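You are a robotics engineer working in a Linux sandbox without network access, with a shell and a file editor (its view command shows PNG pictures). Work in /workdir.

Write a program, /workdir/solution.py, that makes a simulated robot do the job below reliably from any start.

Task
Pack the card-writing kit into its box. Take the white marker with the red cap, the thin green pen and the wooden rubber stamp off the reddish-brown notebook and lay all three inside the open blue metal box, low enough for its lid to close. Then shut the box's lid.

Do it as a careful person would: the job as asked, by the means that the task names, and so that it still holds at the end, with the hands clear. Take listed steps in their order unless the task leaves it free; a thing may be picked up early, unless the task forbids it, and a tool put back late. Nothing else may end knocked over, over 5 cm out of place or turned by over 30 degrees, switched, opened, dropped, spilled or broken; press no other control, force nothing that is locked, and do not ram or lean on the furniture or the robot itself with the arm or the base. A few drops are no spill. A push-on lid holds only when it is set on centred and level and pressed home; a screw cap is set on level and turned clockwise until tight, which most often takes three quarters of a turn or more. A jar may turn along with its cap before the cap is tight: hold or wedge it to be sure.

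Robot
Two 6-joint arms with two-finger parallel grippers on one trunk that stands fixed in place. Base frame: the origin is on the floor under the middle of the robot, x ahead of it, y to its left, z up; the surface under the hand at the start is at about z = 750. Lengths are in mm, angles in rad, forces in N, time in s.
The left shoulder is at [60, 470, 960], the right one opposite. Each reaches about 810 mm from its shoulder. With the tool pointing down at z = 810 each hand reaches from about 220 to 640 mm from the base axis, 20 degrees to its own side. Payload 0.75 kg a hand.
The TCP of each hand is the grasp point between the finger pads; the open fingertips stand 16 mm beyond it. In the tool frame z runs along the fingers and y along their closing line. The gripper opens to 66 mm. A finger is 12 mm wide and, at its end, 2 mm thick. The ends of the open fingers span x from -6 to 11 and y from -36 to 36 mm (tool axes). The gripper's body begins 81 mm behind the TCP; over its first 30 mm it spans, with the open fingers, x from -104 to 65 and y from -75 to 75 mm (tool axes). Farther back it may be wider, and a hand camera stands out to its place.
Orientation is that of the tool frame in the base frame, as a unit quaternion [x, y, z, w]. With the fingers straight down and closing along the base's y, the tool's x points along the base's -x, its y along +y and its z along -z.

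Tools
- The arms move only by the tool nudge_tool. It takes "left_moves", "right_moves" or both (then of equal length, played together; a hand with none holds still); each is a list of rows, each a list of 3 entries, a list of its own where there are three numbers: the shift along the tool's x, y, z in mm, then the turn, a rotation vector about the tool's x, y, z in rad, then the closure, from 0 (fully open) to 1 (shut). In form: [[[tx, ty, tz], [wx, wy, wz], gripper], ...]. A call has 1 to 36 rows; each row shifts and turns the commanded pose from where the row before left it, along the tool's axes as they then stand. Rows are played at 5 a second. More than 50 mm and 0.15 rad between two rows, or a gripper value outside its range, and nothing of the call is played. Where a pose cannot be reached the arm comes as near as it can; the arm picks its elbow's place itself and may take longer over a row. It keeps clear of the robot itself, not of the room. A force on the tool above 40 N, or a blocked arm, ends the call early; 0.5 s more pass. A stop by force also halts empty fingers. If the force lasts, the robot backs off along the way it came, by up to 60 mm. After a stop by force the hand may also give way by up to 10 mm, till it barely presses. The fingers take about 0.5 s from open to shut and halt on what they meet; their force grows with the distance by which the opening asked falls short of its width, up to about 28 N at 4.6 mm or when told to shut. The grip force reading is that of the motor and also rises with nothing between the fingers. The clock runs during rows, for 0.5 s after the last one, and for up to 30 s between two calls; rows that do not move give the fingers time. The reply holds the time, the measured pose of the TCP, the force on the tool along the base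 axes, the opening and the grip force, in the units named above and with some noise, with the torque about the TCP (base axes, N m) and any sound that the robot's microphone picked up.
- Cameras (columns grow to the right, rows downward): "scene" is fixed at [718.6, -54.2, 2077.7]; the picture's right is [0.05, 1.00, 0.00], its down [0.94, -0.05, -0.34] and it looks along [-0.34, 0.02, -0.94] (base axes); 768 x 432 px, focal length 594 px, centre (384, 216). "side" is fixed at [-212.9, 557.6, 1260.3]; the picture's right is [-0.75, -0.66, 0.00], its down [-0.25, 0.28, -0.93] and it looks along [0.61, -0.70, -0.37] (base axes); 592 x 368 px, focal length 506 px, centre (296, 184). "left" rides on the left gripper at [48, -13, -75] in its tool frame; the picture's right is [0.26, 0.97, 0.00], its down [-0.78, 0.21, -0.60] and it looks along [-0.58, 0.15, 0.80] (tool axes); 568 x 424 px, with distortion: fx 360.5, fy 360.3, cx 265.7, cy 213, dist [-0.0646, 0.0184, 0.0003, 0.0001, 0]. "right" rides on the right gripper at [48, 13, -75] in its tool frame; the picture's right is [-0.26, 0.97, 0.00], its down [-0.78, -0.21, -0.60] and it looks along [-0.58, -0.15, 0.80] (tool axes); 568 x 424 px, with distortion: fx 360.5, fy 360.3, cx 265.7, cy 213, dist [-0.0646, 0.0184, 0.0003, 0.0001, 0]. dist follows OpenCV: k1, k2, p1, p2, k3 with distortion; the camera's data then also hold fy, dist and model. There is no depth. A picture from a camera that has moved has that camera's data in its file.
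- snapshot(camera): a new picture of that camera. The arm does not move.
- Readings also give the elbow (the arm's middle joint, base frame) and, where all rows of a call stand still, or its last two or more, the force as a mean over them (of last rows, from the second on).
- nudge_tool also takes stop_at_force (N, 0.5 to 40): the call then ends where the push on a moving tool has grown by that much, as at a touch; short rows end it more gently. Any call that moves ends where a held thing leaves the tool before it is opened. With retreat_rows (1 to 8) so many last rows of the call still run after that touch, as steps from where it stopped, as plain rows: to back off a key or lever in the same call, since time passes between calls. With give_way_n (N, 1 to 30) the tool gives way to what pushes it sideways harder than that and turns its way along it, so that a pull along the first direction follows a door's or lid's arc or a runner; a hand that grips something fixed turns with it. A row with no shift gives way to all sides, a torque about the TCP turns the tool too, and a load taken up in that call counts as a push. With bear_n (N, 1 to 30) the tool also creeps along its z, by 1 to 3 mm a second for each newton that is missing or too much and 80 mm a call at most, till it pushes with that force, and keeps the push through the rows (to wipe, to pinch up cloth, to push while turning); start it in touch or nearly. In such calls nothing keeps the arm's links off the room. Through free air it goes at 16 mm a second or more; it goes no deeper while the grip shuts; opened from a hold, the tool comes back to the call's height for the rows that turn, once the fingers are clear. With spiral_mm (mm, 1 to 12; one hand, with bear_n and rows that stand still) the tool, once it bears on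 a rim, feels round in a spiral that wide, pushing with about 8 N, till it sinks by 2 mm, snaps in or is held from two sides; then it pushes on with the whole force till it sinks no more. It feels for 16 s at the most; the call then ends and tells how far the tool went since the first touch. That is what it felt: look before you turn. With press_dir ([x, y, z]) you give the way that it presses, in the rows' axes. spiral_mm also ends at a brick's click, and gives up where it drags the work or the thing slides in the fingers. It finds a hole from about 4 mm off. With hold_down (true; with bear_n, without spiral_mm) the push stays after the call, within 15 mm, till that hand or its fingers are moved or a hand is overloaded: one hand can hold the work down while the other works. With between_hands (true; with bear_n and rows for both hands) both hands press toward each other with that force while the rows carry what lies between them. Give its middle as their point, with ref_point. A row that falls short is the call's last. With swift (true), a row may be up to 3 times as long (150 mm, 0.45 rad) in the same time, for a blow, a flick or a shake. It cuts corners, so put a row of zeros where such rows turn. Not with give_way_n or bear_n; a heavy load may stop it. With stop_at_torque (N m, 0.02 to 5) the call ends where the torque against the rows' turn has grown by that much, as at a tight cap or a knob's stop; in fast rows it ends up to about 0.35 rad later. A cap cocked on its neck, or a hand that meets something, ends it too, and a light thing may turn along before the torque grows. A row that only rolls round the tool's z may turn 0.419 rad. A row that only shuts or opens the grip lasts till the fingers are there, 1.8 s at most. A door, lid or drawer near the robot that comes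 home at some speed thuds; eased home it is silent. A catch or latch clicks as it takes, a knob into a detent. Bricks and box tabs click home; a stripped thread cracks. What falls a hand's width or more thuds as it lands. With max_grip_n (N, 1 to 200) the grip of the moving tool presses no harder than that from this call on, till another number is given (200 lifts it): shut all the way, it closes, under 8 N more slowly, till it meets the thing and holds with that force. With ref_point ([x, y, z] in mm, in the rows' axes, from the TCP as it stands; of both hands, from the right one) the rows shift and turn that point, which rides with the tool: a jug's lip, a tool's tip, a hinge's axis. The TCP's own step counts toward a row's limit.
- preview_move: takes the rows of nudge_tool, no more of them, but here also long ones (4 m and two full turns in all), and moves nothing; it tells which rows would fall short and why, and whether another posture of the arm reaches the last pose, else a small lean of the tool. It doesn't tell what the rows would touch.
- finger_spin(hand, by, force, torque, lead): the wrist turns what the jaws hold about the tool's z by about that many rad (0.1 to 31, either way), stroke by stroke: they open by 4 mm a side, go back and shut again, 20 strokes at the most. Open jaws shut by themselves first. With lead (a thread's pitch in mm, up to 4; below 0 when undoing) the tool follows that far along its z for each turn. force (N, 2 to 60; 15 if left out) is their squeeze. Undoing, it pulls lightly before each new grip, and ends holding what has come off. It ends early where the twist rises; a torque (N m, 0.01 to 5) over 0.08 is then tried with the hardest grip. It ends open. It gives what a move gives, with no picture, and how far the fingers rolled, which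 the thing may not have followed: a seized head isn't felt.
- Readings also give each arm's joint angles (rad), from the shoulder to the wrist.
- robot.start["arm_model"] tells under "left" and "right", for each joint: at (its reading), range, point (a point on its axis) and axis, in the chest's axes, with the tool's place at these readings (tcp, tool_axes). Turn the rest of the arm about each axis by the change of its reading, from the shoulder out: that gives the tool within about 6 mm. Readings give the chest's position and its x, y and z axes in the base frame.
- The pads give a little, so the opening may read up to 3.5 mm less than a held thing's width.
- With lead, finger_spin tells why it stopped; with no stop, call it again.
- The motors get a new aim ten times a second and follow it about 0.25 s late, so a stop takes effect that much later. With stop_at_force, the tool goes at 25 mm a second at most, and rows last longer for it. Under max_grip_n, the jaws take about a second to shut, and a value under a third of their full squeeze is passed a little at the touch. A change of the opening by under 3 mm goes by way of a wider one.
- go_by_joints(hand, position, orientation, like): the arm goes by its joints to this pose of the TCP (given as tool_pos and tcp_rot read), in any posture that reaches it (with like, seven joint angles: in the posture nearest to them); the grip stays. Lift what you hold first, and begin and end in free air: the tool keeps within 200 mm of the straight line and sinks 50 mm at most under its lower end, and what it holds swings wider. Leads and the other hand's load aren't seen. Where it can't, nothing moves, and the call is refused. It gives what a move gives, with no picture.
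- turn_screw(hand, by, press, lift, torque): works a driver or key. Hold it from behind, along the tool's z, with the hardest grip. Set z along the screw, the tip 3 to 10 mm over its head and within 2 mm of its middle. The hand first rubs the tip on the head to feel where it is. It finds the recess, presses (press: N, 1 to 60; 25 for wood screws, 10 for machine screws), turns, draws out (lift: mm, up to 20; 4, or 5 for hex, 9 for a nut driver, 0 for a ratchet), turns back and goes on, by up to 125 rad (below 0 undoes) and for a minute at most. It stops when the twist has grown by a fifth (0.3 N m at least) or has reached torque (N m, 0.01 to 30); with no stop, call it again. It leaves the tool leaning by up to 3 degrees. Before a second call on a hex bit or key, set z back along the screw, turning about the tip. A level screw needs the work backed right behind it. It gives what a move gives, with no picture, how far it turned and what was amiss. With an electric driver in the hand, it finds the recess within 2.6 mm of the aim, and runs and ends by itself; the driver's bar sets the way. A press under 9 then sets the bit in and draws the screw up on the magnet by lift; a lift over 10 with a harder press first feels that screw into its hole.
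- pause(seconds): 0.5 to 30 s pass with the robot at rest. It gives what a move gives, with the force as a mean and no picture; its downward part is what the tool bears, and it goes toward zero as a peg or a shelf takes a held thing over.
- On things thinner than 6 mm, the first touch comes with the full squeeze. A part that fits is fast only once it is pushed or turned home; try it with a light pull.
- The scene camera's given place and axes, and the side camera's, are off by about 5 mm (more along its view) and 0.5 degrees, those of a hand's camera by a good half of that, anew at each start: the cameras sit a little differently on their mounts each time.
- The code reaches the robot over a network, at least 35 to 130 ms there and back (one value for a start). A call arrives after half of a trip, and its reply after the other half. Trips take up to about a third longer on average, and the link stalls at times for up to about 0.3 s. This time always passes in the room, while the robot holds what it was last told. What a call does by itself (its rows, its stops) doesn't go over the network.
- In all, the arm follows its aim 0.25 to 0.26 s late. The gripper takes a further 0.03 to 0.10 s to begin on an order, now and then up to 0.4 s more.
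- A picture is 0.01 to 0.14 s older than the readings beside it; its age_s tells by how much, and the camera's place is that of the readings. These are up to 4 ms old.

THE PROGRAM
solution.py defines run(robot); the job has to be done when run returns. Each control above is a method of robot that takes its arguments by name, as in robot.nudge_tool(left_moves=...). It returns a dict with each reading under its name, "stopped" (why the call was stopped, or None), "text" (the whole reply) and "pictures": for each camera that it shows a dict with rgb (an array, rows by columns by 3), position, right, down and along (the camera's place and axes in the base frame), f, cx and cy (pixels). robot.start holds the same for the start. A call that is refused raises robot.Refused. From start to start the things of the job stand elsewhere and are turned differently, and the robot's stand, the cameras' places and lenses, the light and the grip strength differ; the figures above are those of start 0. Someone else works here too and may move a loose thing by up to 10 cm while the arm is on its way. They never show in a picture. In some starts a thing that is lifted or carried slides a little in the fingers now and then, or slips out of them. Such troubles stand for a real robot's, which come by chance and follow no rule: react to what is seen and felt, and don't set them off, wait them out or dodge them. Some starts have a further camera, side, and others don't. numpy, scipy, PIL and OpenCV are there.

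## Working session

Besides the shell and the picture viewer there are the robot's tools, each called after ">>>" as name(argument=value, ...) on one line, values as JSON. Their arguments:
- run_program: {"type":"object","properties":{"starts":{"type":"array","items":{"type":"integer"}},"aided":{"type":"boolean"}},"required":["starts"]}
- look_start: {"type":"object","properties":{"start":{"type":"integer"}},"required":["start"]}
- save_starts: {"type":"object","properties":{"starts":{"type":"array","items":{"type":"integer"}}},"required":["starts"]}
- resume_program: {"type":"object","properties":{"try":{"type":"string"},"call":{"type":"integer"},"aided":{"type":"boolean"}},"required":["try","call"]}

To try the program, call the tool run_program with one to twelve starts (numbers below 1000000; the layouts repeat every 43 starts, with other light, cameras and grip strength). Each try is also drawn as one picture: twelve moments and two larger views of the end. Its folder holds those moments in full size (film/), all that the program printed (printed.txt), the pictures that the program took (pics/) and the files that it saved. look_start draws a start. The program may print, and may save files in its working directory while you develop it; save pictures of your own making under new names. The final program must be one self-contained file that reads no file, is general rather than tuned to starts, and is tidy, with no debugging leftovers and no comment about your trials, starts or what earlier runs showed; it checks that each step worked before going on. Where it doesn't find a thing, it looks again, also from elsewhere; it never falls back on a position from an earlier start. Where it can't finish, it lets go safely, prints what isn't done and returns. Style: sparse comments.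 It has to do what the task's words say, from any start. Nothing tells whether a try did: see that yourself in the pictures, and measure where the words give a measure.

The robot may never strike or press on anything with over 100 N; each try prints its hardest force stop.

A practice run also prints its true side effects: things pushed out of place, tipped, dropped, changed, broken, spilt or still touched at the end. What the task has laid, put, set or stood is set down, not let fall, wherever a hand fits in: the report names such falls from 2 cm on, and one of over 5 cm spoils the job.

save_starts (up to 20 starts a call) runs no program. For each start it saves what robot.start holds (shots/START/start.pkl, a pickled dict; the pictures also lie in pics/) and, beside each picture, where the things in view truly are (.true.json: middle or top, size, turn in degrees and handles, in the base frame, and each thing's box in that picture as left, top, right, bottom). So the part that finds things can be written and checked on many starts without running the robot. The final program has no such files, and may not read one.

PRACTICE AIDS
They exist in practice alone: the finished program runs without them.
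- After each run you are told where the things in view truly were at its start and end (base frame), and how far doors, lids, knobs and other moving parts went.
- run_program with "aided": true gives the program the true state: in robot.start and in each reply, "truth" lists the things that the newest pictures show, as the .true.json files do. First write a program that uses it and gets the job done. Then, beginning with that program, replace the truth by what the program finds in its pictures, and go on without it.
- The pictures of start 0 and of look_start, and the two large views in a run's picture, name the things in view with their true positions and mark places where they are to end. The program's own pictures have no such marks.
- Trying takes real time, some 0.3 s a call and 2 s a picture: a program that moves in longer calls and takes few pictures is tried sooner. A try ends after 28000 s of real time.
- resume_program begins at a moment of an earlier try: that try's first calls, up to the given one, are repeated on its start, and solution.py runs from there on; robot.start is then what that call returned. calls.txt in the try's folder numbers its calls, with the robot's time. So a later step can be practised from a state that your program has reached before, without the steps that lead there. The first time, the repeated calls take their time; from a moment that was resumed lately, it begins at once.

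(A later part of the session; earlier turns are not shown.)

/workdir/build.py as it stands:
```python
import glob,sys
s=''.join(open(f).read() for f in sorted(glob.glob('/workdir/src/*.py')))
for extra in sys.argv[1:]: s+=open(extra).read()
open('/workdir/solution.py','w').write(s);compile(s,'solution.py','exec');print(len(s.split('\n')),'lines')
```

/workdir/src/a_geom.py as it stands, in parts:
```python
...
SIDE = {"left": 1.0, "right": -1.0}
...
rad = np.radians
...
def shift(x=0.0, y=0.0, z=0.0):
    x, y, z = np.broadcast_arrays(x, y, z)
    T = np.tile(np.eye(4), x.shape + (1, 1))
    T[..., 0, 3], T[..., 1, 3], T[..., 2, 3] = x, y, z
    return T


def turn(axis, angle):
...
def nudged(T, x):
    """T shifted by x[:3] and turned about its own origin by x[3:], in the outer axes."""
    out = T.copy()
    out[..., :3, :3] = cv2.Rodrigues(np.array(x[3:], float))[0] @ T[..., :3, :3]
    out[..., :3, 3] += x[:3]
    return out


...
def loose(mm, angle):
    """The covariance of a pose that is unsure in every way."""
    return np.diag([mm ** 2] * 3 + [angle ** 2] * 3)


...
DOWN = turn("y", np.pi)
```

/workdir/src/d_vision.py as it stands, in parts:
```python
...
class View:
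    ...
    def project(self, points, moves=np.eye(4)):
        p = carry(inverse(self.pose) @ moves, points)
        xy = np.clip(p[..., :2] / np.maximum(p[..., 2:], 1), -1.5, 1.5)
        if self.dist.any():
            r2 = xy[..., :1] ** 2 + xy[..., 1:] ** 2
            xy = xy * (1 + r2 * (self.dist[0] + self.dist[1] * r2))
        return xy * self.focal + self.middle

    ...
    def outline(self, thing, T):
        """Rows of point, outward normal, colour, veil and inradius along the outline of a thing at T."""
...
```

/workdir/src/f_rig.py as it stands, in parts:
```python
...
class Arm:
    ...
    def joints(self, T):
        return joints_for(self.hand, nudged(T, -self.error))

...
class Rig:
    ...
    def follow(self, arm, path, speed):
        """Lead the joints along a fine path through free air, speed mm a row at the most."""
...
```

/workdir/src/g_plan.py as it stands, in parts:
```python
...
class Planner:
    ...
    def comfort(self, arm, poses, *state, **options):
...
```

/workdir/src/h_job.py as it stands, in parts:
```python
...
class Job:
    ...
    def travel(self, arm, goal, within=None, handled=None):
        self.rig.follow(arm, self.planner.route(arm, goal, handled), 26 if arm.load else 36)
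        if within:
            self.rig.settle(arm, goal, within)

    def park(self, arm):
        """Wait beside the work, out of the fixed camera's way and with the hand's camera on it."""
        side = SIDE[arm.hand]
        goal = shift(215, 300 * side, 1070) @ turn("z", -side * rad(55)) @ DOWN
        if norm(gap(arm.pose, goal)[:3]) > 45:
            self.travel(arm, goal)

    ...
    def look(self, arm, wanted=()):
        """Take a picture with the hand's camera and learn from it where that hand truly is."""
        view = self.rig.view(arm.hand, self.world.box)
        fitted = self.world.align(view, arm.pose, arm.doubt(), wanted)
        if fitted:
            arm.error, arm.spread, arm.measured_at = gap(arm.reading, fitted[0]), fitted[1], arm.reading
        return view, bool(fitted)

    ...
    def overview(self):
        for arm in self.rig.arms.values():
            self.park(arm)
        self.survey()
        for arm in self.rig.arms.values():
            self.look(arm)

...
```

View /workdir/v/a.png

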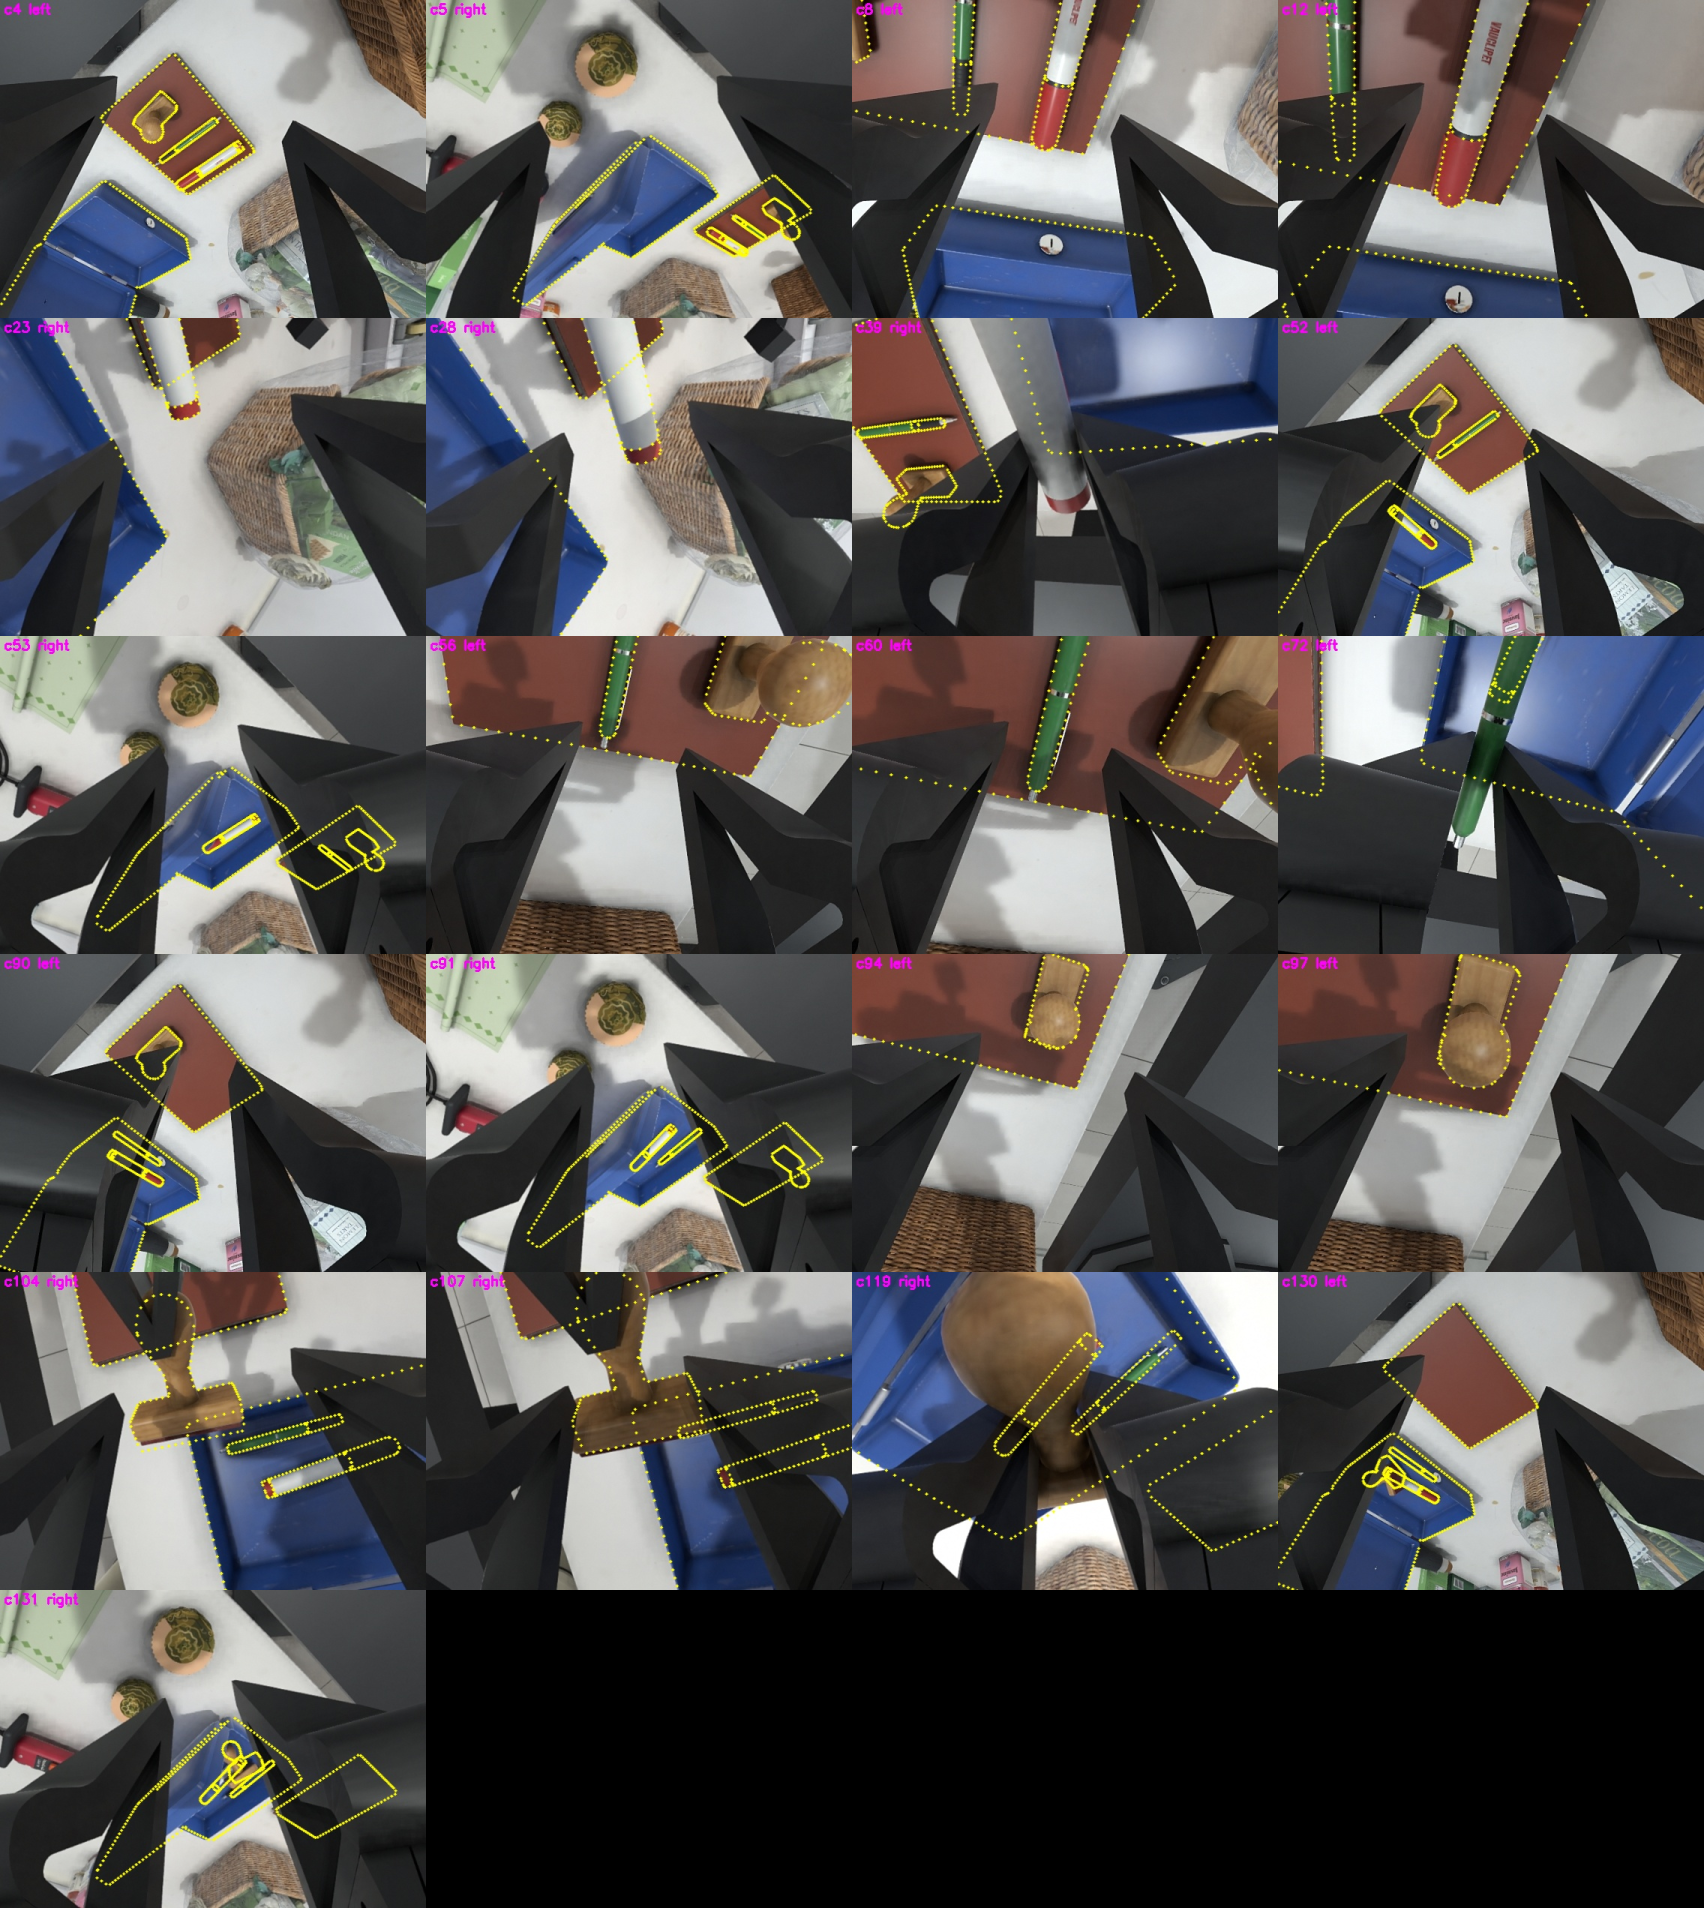

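```bash
cd /workdir; cut -c1-190 runs/008_start1/log.txt | tail -n +108 | grep -v survey | head -48; cat > exp1.py <<'E'


def _run(robot):
    job = Job(robot); rig = job.rig; job.overview(); rng = np.random.default_rng(int(robot.start['left_tool_pos'][0]))
    data, servo = [], []
    play = Rig.play
    def logged(self, arm, aims):
        a0 = arm.aim.copy(); play(self, arm, aims); r = _S['last']
        servo.append((arm.hand, a0, np.array(aims), arm.q.copy(), r[arm.hand + '_force'], r[arm.hand + '_torque'], r[arm.hand + '_joint angles']))
    Rig.play = logged
    try:
        for arm in rig.arms.values():
            n = 0
            while n < 16:
                roll = rng.choice([0, 0, 12, 45, 55]) * -SIDE[arm.hand]
                P = shift(rng.uniform(280, 470), rng.uniform(-80, 200) * SIDE[arm.hand], rng.uniform(870, 1000)) @ turn('x', rad(roll)) @ turn('z', rng.uniform(-np.pi, np.pi)) @ turn('y', rad(rng.choice([0, 0, 20, -20]))) @ DOWN
                if job.planner.comfort(arm, P[None], 66)[0] < 25: continue
                v = _S['view']; v.pose = P @ arm.mount
                uv = np.concatenate([v.project(v.outline(t, t.pose)[:, :3]) for t in (job.world.box, job.world.notebook)])
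                if ((uv[:, 1] > 0) & (uv[:, 1] < 300) & (abs(uv[:, 0] - 270) < np.where(uv[:, 1] < 110, 270, 120))).sum() < 60: continue
                try: job.travel(arm, P)
                except Trouble: continue
                n += 1
                if n % 4 == 0:
                    for k in range(3): rig.follow(arm, arm.joints(nudged(arm.pose, np.r_[rng.normal(0, 4, 3), 0, 0, 0])[None])[0], 12)
                arm.spread = arm.spread + loose(6, rad(1))
                job.look(arm)
                data.append(dict(hand=arm.hand, reading=arm.reading, q=arm.q, error=arm.error, pic=_S['pic'][1], mount=arm.mount, lead=arm.aim - arm.q, n=len(servo)))
            job.park(arm)
    finally:
        pickle.dump((data, servo), open('data.pkl', 'wb')); _S['shots'] = _S['shots'][:1]
E
python3 build.py devtail.py exp1.py
```

```text
223.5 c96    follow l (267 188 861) tilt0 yaw90 miss [ 0.1 -0.7 -0.3  0.1  0.1 -0.1] dq [-0.1  0.2 -0.2  0.   0.1  0.1] w 57.6 F [-2.2, 0.3, -8.5]
223.5 c97 look left True (267 186 860) tilt0 yaw90 err [-5.1  1.4 -1.9  3.4 -0.9 -0.6] sd [1.6 2.4 1.3 0.6 0.5 0.6] b 0.00/0.00 n 1.00/0.29 m 0.00/0.00 p 0.00/0.00 s 0.96/1.00
223.5 c97       stamp (268 185 764) tilt0 yaw-91
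226.3 c98    follow l (270 187 832) tilt0 yaw89 miss [ 2.1 -0.5 -1.5 -0.1 -0.4 -0.2] dq [ 0.1  0.3 -0.1  0.2 -0.5  0.2] w 57.6 F [1.3, -3.8, 6.6]
227.8 c99    follow l (267 186 827) tilt0 yaw90 miss [-1.1 -1.5 -1.6 -0.3 -0.   0.4] dq [-0.2  0.2  0.2 -0.2 -0.6 -0.4] w 57.6 F [2.2, -4.0, 6.6]
229.2 c100    opening l 0 28.7 33.2
231.6 c101    follow l (267 187 901) tilt0 yaw90 miss [ 0.4  0.3 -0.8 -0.1  0.1  0.2] dq [ 0.1  0.1  0.1 -0.1 -0.2  0.1] w 28.7 F [-0.4, 1.7, -9.5]
231.6 c101 PASS_OVER left
240.7 c102    follow l (348 85 907) tilt55 yaw-0 miss [ 0.8 -1.1  1.1  0.2 -0.2 -0.1] dq [-0.1 -0.  -0.4  0.6 -0.2 -0.6] w 28.7 F [-9.5, 10.5, 3.0]
246.3 c103    follow r (345 16 956) tilt36 yaw-90 miss [-1.   0.8 10.9  0.8 -0.5 -0.3] dq [ 0.2 -1.1  0.  -0.2 -0.   0.7] w 65.7 F [-7.1, -11.3, 1.3]
246.3 c104 look right True (341 17 950) tilt35 yaw-90 err [-14.3  -5.8   0.5  -0.2  -0.7  -1.3] sd [3.8 3.4 2.2 1.  1.1 0.4] b 0.76/0.22 n 0.87/0.45 m 0.97/0.56 p 0.94/0.80
246.3 c104 load True stamp moved [-20.2 -16.3   2.5  -7.7   3.1  -1.8] 0.84/0.81
249.6 c105    follow r (328 25 915) tilt27 yaw-93 miss [-1.6 -1.5 -1.3 -0.2  0.1  0. ] dq [ 0.1 -0.2  0.6 -0.1 -0.1  0. ] w 42.8 F [-11.5, -17.2, -1.2]
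251.0 c106    follow r (329 26 916) tilt27 yaw-93 miss [-0.4  0.4 -0.3 -0.3  0.2 -0.1] dq [ 0.1  0.2 -0.4 -0.3  0.5  0.5] w 42.8 F [-11.4, -15.4, -0.8]
251.0 c107 look right True (329 27 916) tilt27 yaw-93 err [-14.2  -5.7   0.3  -0.   -0.8  -1.3] sd [2.8 2.6 2.7 0.9 1.  0.3] b 0.67/0.21 n 0.80/0.24 m 0.98/0.16 p 0.00/0.22
251.0 c107 load True stamp moved [ -2.6  -0.1 -15.6  -4.8   0.4  -0.3] 0.91/0.80
254.0 c108    follow r (327 47 880) tilt24 yaw-94 miss [ 0.5  5.3  9.5  1.2 -0.1 -0.3] dq [ 0.1 -0.3 -1.   0.5  0.2  0.3] w 42.7 F [-9.5, -14.4, 6.5]
255.6 c109    follow r (327 46 877) tilt24 yaw-93 miss [ 0.6  4.9  6.4  0.8 -0.6  0.1] dq [ 0.2 -0.1 -0.9 -0.1 -0.   0.2] w 42.7 F [-0.8, 3.3, 10.7]
257.0 c110    follow r (324 45 873) tilt24 yaw-93 miss [-2.2  3.8  2.7  0.8 -0.   0.3] dq [ 0.3 -0.1 -0.2  0.5 -0.3 -0.4] w 42.7 F [0.9, 12.0, 12.0]
258.4 c111    follow r (323 45 872) tilt23 yaw-93 miss [-3.7  3.2  1.6  0.6  0.3  0.2] dq [ 0.3 -0.1  0.   0.7 -0.2 -0.2] w 42.7 F [1.1, 13.2, 11.6]
259.9 c112    follow r (323 44 871) tilt23 yaw-94 miss [-3.9  2.5  0.9  0.2  0.3 -0. ] dq [ 0.4 -0.  -0.   0.2  0.   0.3] w 42.7 F [-3.9, 7.3, 10.5]
261.3 c113    opening r 0 13.7 32.8
262.7 c114    opening l 46 45.8 0.2
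264.9 c115    follow l (349 139 938) tilt55 yaw0 miss [ 0.3 -0.8 -0.3 -0.4  0.1  0.1] dq [-0.   0.2  0.1 -0.8  0.1  0.6] w 45.8 F [11.3, -9.9, -6.6]
271.2 c116    follow l (212 301 1072) tilt1 yaw-55 miss [-3.4  1.5  2.5 -0.3 -0.7  0.2] dq [-0.6 -1.1  0.4  0.3  0.  -0.8] w 45.8 F [2.1, 0.5, -9.1]
271.2 c116 PLACE right
278.9 c117    follow r (381 -88 893) tilt3 yaw59 miss [  7.1 -12.2 -16.6  -3.1   0.8  -0.7] dq [-0.9  2.  -0.2 -1.4  1.1  0. ] w 12.5 F [-0.8, 0.8, -8.1]
278.9 c119 look right False (381 -88 893) tilt3 yaw59 err [-14.2  -5.7   0.3  -0.   -0.8  -1.3] sd [2.8 2.6 2.7 0.9 1.  0.3] b 0.38/0.26 n 0.00/0.00 m 0.00/0.78 p 0.38/0.58
282.7 c120    follow r (378 -81 850) tilt1 yaw60 miss [ 3.5 -5.6  5.  -0.4 -0.3 -0.2] dq [-0.5 -0.7  0.3 -0.6  0.5 -0.1] w 12.5 F [1.4, 0.6, 5.8]
284.1 c121    follow r (375 -74 846) tilt1 yaw60 miss [ 1.1  1.2  0.7  0.6 -0.4 -0.3] dq [-0.  -0.2  0.3  0.  -0.8  0.2] w 12.5 F [-9.7, -13.4, 1.0]
286.3 c122    follow r (375 -72 785) tilt1 yaw60 miss [ 0.2  2.9  4.5  0.8 -0.4  0.2] dq [ 0.1 -0.6  0.2  0.3 -0.5 -0.3] w 12.5 F [3.0, 3.9, 10.1]
287.4 c123    step [-0. -0. -3.] [374.9 -71.9 784.4] F [1.5, 1.5, 13.2]
288.4 c124    step [-0. -0. -3.] [375.9 -70.7 784.4] F [1.9, 2.3, 14.4]
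289.4 c125    step [0.  0.  6.9] [376.  -71.2 784.3] F [4.3, 2.4, 9.5]
291.2 c126    opening r 25 24.8 0.1
294.5 c127    follow r (376 -77 898) tilt1 yaw60 miss [  1.3  -1.4 -12.4  -1.1   0.6  -0.5] dq [-0.1  1.5 -0.2 -0.2 -0.1  0.4] w 24.8 F [-0.2, -0.5, -8.5]
300.1 c128    follow r (213 -304 1074) tilt1 yaw55 miss [-1.6 -3.7  3.5  1.2 -0.8 -0.5] dq [-0.6 -1.6  0.6  0.3 -0.4 -0.1] w 24.8 F [9.1, 7.6, 7.1]
300.1 c130 look left True (213 297 1075) tilt1 yaw-53 err [-4.1 -2.6 -3.4  4.  -1.   1.1] sd [4.2 4.  3.1 0.5 0.6 0.4] b 0.90/0.41 n 0.95/0.85 m 0.48/0.99 p 0.01/0.99 s -0.15/0.47
300.1 c131 look right False (213 -304 1074) tilt1 yaw55 err [-14.2  -5.7   0.3  -0.   -0.8  -1.3] sd [2.8 2.6 2.7 0.9 1.  0.3] b 0.32/0.49 n -0.17/0.04 m 0.15/0.96 p -0.02/0.72 s 0.22/0.81
1295 lines
```

>>> run_program(starts=[3,9,22,27])

```text
start 3: the simulator could not run this start; take another

start 9: the simulator could not run this start; take another

start 22: the simulator could not run this start; take another

start 27: the simulator could not run this start; take another
```

```bash
cd /workdir; ps aux --sort=-%cpu | head -10; ls; ls runs; wc -l src/*.py; cat build.py; cat devtail.py
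```

```text
USER       PID %CPU %MEM    VSZ   RSS TTY      STAT START   TIME COMMAND
agent     2623 50.0  0.1   7112  4180 ?        R    01:04   0:00 ps aux --sort=-%cpu
root         1  0.4  0.3  67256 12904 ?        S<Ll Dec21   2:38 /process_api --firecracker-init --addr 0.0.0.0:2024 --max-ws-buffer-size 32768 --block-local-connections --log-vsock-port 5002 --control-vsock-port 5001 --listen-vsock-port 2024 --tcp-readiness-only --auth-required
root      2352  0.0  0.0      0     0 ?        I    Dec21   0:02 [kworker/0:0-cgroup_pidlist_destroy]
root        15  0.0  0.0      0     0 ?        I    Dec21   0:02 [rcu_preempt]
root      2489  0.0  0.0      0     0 ?        I    Dec21   0:00 [kworker/1:2-virtio_vsock]
root        38  0.0  0.0      0     0 ?        S    Dec21   0:01 [kcompactd0]
root        40  0.0  0.0      0     0 ?        SN   Dec21   0:00 [khugepaged]
D.pkl
G.npy
all.py
build.py
dev.py
devtail.py
exp1.py
exphead.py
lib.py
mont.py
ov.py
pics
runs
shots
solution.py
src
start0
study.py
t1.py
t2.py
t3.py
t4.py
t5.py
t6.py
t7.py
t8.py
t9.py
tab.py
tab2.py
u1.py
u2.py
u3.py
u4.py
u5.py
v
004_start1
005_start26
005_start3
005_start34
006_start1
007_start34
008_start1
009_start22
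009_start27
009_start3
009_start9
  111 src/a_geom.py
   99 src/b_arm.py
  149 src/c_shapes.py
  227 src/d_vision.py
  106 src/e_world.py
  135 src/f_rig.py
  201 src/g_plan.py
  151 src/h_job.py
 1179 total
import glob,sys
s=''.join(open(f).read() for f in sorted(glob.glob('/workdir/src/*.py')))
for extra in sys.argv[1:]: s+=open(extra).read()
open('/workdir/solution.py','w').write(s);compile(s,'solution.py','exec');print(len(s.split('\n')),'lines')


# ---- development only
import pickle, time, traceback
np.set_printoptions(precision=1, suppress=True, linewidth=220)
_LOG = open('log.txt', 'w'); _S = {'t': 0.0, 'n': 0, 'calls': 0, 'truth': {}, 'shots': []}
def say(*a): print('%5.1f c%d' % (_S['t'], _S['calls']), *a, file=_LOG, flush=True)
def six(x): return np.r_[x[:3], np.degrees(x[3:])]
def desc(T):
    if T is None: return 'None'
    return '(%.0f %.0f %.0f) tilt%.0f yaw%.0f' % (*T[:3, 3], np.degrees(np.arccos(np.clip(abs(T[2, 2]), 0, 1))), np.degrees(np.arctan2(-T[1, 0], -T[0, 0])))
class Spy:
    def __init__(s, robot): s.r = robot; s.start = robot.start; s.Refused = robot.Refused
    def __getattr__(s, name):
        def call(**k):
            r = getattr(s.r, name)(**k); _S['calls'] += 1
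            _S['t'] = r.get('time', _S['t'])
            extra = [l for l in r['text'].split('\n') if l and not l.startswith(('left', 'right', 'chest', 'time', 'stops so far', 'truth'))]
            if name != 'snapshot':
                _S['last'] = r
                if extra or r['stopped']: say('   TEXT', r['stopped'], extra)
            else: _S['pic'] = (k['camera'], r['pictures'][k['camera']])
            if r.get('truth'):
                tr = r['truth']; tr = tr['things'] if isinstance(tr, dict) and 'things' in tr else tr
                if name == 'snapshot': _S['truth'] = {t['name']: t for t in tr}
            return r
        return call
def wrap(cls, name, before=None, after=None):
    f = getattr(cls, name)
    def g(self, *a, **k):
        if before: before(self, *a, **k)
        out = f(self, *a, **k)
        if after: after(self, out, *a, **k)
        return out
    setattr(cls, name, g)
def keep(view, things, tag):
    im = view.rgb[..., ::-1].astype(np.uint8).copy()
    for t in things:
        if t.pose is None: continue
        for u, v in view.project(view.outline(t, t.pose)[:, :3]):
            if abs(u) < 3000 and abs(v) < 3000: cv2.circle(im, (int(u * 16), int(v * 16)), 12 if tag == 'scene' else 22, (0, 255, 255), -1, cv2.LINE_AA, 4)
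    cv2.putText(im, 'c%d %s' % (_S['calls'], tag), (5, 18), 0, .6, (255, 0, 255), 2)
    cv2.imwrite('o%03d_%s.jpg' % (_S['calls'], tag), im)
def _view(self, out, *a): _S['view'] = out
wrap(Rig, 'view', after=_view)
def _state(job):
    return dict(calls=_S['calls'], poses={t.name: t.pose for t in [job.world.box, job.world.notebook] + job.world.items}, held=[t.name for t in job.world.held],
                arms={h: dict(vars(a), load=a.load and a.load.name, grip=a.grip and tuple(a.grip)) for h, a in job.rig.arms.items()})
def _pre(job, *a, **k): _S['pre'] = _state(job)
def _shot(job, kind): _S['shots'].append(dict(_S['pre'], kind=kind, pic=_S['pic'], truth=_S['truth'], post=_state(job)))
def _look(job, out, arm, wanted=()):
    v = _S['view']; _shot(job, 'look')
    say('look', arm.hand, out[1], desc(arm.pose), 'err', six(arm.error), 'sd', six(np.sqrt(np.diag(arm.spread))), ' '.join('%s %.2f/%.2f' % (t.name[0], *v.match(t, t.pose)) for t in job.world.known()))
    for t in wanted: say('     ', t.name, desc(t.pose))
    keep(v, job.world.known(), arm.hand)
wrap(Job, 'look', _pre, _look)
def _survey(job, out, *a, **k):
    v = _S['view']; w = job.world; _shot(job, 'survey')
    say('survey', ' | '.join('%s %s %.2f/%.2f' % (t.name[0], desc(t.pose), *v.match(t, t.pose)) for t in w.known()))
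    keep(v, w.known(), 'scene')
wrap(Job, 'survey', _pre, _survey)
def _ml0(job, giver, taker): _S['was'] = giver.pose @ inverse(giver.grip.pose)
def _ml(job, out, giver, taker):
    it = giver.load; say('load', out, it.name, 'moved', six(gap(_S['was'], it.pose)), '%.2f/%.2f' % _S['view'].match(it, it.pose)); keep(_S['view'], [it] + job.world.known(), taker.hand); _S['shots'][-1]['kind'] = 'load'
wrap(Job, 'measure_load', _ml0, _ml)
def _follow(rig, out, arm, path, speed): say('   follow', arm.hand[0], desc(arm.pose), 'miss', six(gap(tool_pose(arm.hand, path[-1]), arm.reading)), 'dq', np.degrees(arm.q - path[-1]), 'w', arm.width, 'F', _S['last'][arm.hand + '_force'])
wrap(Rig, 'follow', after=_follow)
wrap(Rig, 'push_aim', after=lambda rig, out, arm, o: say('   step', o, arm.pose[:3, 3], 'F', _S['last'][arm.hand + '_force']))
wrap(Rig, 'set_opening', after=lambda rig, out, arm, o: say('   opening', arm.hand[0], o, arm.width, _S['last'][arm.hand + '_gripper_force']))
def _fetch(p, out, item):
    arm, pick, m = out; say('PLAN', item.name, arm.hand, 'pick %.0f' % pick.score, desc(pick.pose), 'pass %.0f %s' % (m.score, desc(m.giver_pose)) if m else '')
wrap(Planner, 'fetching', after=_fetch)
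for _n in ('pick', 'pass_over', 'place'):
    wrap(Job, _n, before=lambda job, arm, *a, _n=_n: say(_n.upper(), arm.hand))
_ti = Trouble.__init__
def _trouble(self, *a): say('TROUBLE', *a); print('%.0f TROUBLE' % _S['t'], *a); Exception.__init__(self, *a)
Trouble.__init__ = _trouble
_run = run
def run(robot):
    t0 = time.time()
    try: _run(Spy(robot))
    except Exception: say(traceback.format_exc()); print(traceback.format_exc()[-600:])
    finally:
        pickle.dump(_S['shots'], open('shots.pkl', 'wb')); print('sim %.0f s, real %.0f s, %d calls' % (_S['t'], time.time() - t0, _S['calls']))
```

```bash
cd /workdir; cat exp1.py; for d in runs/009* runs/01*; do echo == $d; ls $d | head; tail -3 $d/log.txt 2>/dev/null; done
```

```text
def _run(robot):
    job = Job(robot); rig = job.rig; job.overview(); rng = np.random.default_rng(int(robot.start['left_tool_pos'][0]))
    data, servo = [], []
    play = Rig.play
    def logged(self, arm, aims):
        a0 = arm.aim.copy(); play(self, arm, aims); r = _S['last']
        servo.append((arm.hand, a0, np.array(aims), arm.q.copy(), r[arm.hand + '_force'], r[arm.hand + '_torque'], r[arm.hand + '_joint angles']))
    Rig.play = logged
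    try:
        for arm in rig.arms.values():
            n = 0
            while n < 16:
                roll = rng.choice([0, 0, 12, 45, 55]) * -SIDE[arm.hand]
                P = shift(rng.uniform(280, 470), rng.uniform(-80, 200) * SIDE[arm.hand], rng.uniform(870, 1000)) @ turn('x', rad(roll)) @ turn('z', rng.uniform(-np.pi, np.pi)) @ turn('y', rad(rng.choice([0, 0, 20, -20]))) @ DOWN
                if job.planner.comfort(arm, P[None], 66)[0] < 25: continue
                v = _S['view']; v.pose = P @ arm.mount
                uv = np.concatenate([v.project(v.outline(t, t.pose)[:, :3]) for t in (job.world.box, job.world.notebook)])
                if ((uv[:, 1] > 0) & (uv[:, 1] < 300) & (abs(uv[:, 0] - 270) < np.where(uv[:, 1] < 110, 270, 120))).sum() < 60: continue
                try: job.travel(arm, P)
                except Trouble: continue
                n += 1
                if n % 4 == 0:
                    for k in range(3): rig.follow(arm, arm.joints(nudged(arm.pose, np.r_[rng.normal(0, 4, 3), 0, 0, 0])[None])[0], 12)
                arm.spread = arm.spread + loose(6, rad(1))
                job.look(arm)
                data.append(dict(hand=arm.hand, reading=arm.reading, q=arm.q, error=arm.error, pic=_S['pic'][1], mount=arm.mount, lead=arm.aim - arm.q, n=len(servo)))
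            job.park(arm)
    finally:
        pickle.dump((data, servo), open('data.pkl', 'wb')); _S['shots'] = _S['shots'][:1]
== runs/009_start22
log.txt
o003_scene.jpg
o004_left.jpg
o005_right.jpg
pics
printed.txt
solution.py
  6.2 c3 survey b (394 -149 750) tilt0 yaw-72 0.88/1.00 | n (403 88 750) tilt0 yaw0 0.97/1.00 | m (473 90 773) tilt0 yaw-90 0.95/1.00 | p (414 89 769) tilt0 yaw-90 0.94/1.00 | s (341 88 764) tilt0 yaw-90 0.99/1.00
  6.2 c4 look left True (211 303 1075) tilt1 yaw-55 err [-2.8  1.4  4.8 -0.1  0.2 -0. ] sd [3.6 2.6 3.9 0.3 0.5 0.4] b 0.99/0.50 n 0.88/0.96 m 0.79/1.00 p 0.83/1.00 s 0.80/1.00
  6.2 c5 look right True (211 -295 1069) tilt6 yaw53 err [-2.9  5.6 -0.9  4.1  3.1 -1.7] sd [2.7 2.3 1.9 0.3 0.2 0.4] b 0.75/0.84 n 0.70/0.49 m 0.61/1.00 p 0.86/0.92 s 0.91/0.69
== runs/009_start27
log.txt
o003_scene.jpg
o004_left.jpg
o005_right.jpg
pics
printed.txt
solution.py
  6.2 c3 survey b (376 -30 750) tilt0 yaw-161 0.95/1.00 | n (349 196 750) tilt0 yaw-180 0.92/0.68 | m (418 198 773) tilt0 yaw-89 0.93/0.69 | p (359 196 769) tilt0 yaw-90 0.95/0.86 | s (287 195 764) tilt0 yaw-87 0.97/1.00
  6.2 c4 look left True (207 309 1073) tilt2 yaw-52 err [-6.1  8.9  2.7  0.3  1.7  2.6] sd [2.9 2.8 1.5 0.3 0.4 0.5] b 0.90/0.64 n 0.89/1.00 m 0.93/1.00 p 0.88/0.99 s 0.87/1.00
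  6.2 c5 look right True (210 -287 1067) tilt2 yaw55 err [-5.3 15.5 -2.5 -0.3 -1.7  0.2] sd [5.2 5.2 5.  0.8 0.5 0.8] b 0.85/0.68 n 0.00/0.03 m 0.00/0.00 p 0.00/0.00 s 0.00/0.01
== runs/009_start3
log.txt
o003_scene.jpg
o004_left.jpg
o005_right.jpg
pics
printed.txt
solution.py
  6.1 c3 survey b (444 -42 750) tilt0 yaw88 0.92/1.00 | n (398 191 750) tilt0 yaw-1 0.71/1.00 | m (468 186 773) tilt0 yaw-90 0.95/1.00 | p (407 188 769) tilt0 yaw-89 0.94/1.00 | s (335 189 764) tilt0 yaw93 0.78/1.00
  6.1 c4 look left True (218 301 1064) tilt3 yaw-57 err [ 3.8  0.2 -5.1  1.4 -2.5 -1.5] sd [2.9 2.2 3.1 0.3 0.5 0.4] b 0.87/0.73 n 0.96/1.00 m 0.82/1.00 p 0.84/1.00 s 0.85/1.00
  6.1 c5 look right True (205 -303 1066) tilt1 yaw53 err [-10.3  -0.8  -3.1   0.9   1.   -2.1] sd [4.6 3.2 4.7 0.4 0.5 0.4] b 0.91/0.77 n 0.70/0.47 m 0.60/0.99 p 0.87/0.88 s 0.87/0.87
== runs/009_start9
log.txt
o003_scene.jpg
o004_left.jpg
o005_right.jpg
pics
printed.txt
solution.py
  6.1 c3 survey b (456 -162 750) tilt0 yaw8 0.95/1.00 | n (366 93 750) tilt0 yaw-0 0.87/1.00 | m (435 91 773) tilt0 yaw-90 0.90/1.00 | p (376 92 769) tilt0 yaw-90 0.92/1.00 | s (305 93 764) tilt0 yaw-90 0.81/1.00
  6.1 c4 look left True (234 303 1073) tilt6 yaw-55 err [20.2 -1.3  4.2  1.  -5.9 -0. ] sd [4.6 3.6 4.7 0.6 0.6 0.4] b 0.93/0.40 n 0.80/0.74 m 0.86/1.00 p 0.85/1.00 s 0.85/0.97
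  6.1 c5 look right True (225 -301 1069) tilt1 yaw58 err [ 9.  -0.7 -2.1  1.3  0.7  2.4] sd [2.9 2.3 2.7 0.2 0.4 0.4] b 0.97/0.72 n 0.74/0.71 m 0.68/1.00 p 0.85/0.94 s 0.89/1.00
== runs/01*ls: cannot access 'runs/01*': No such file or directory
```

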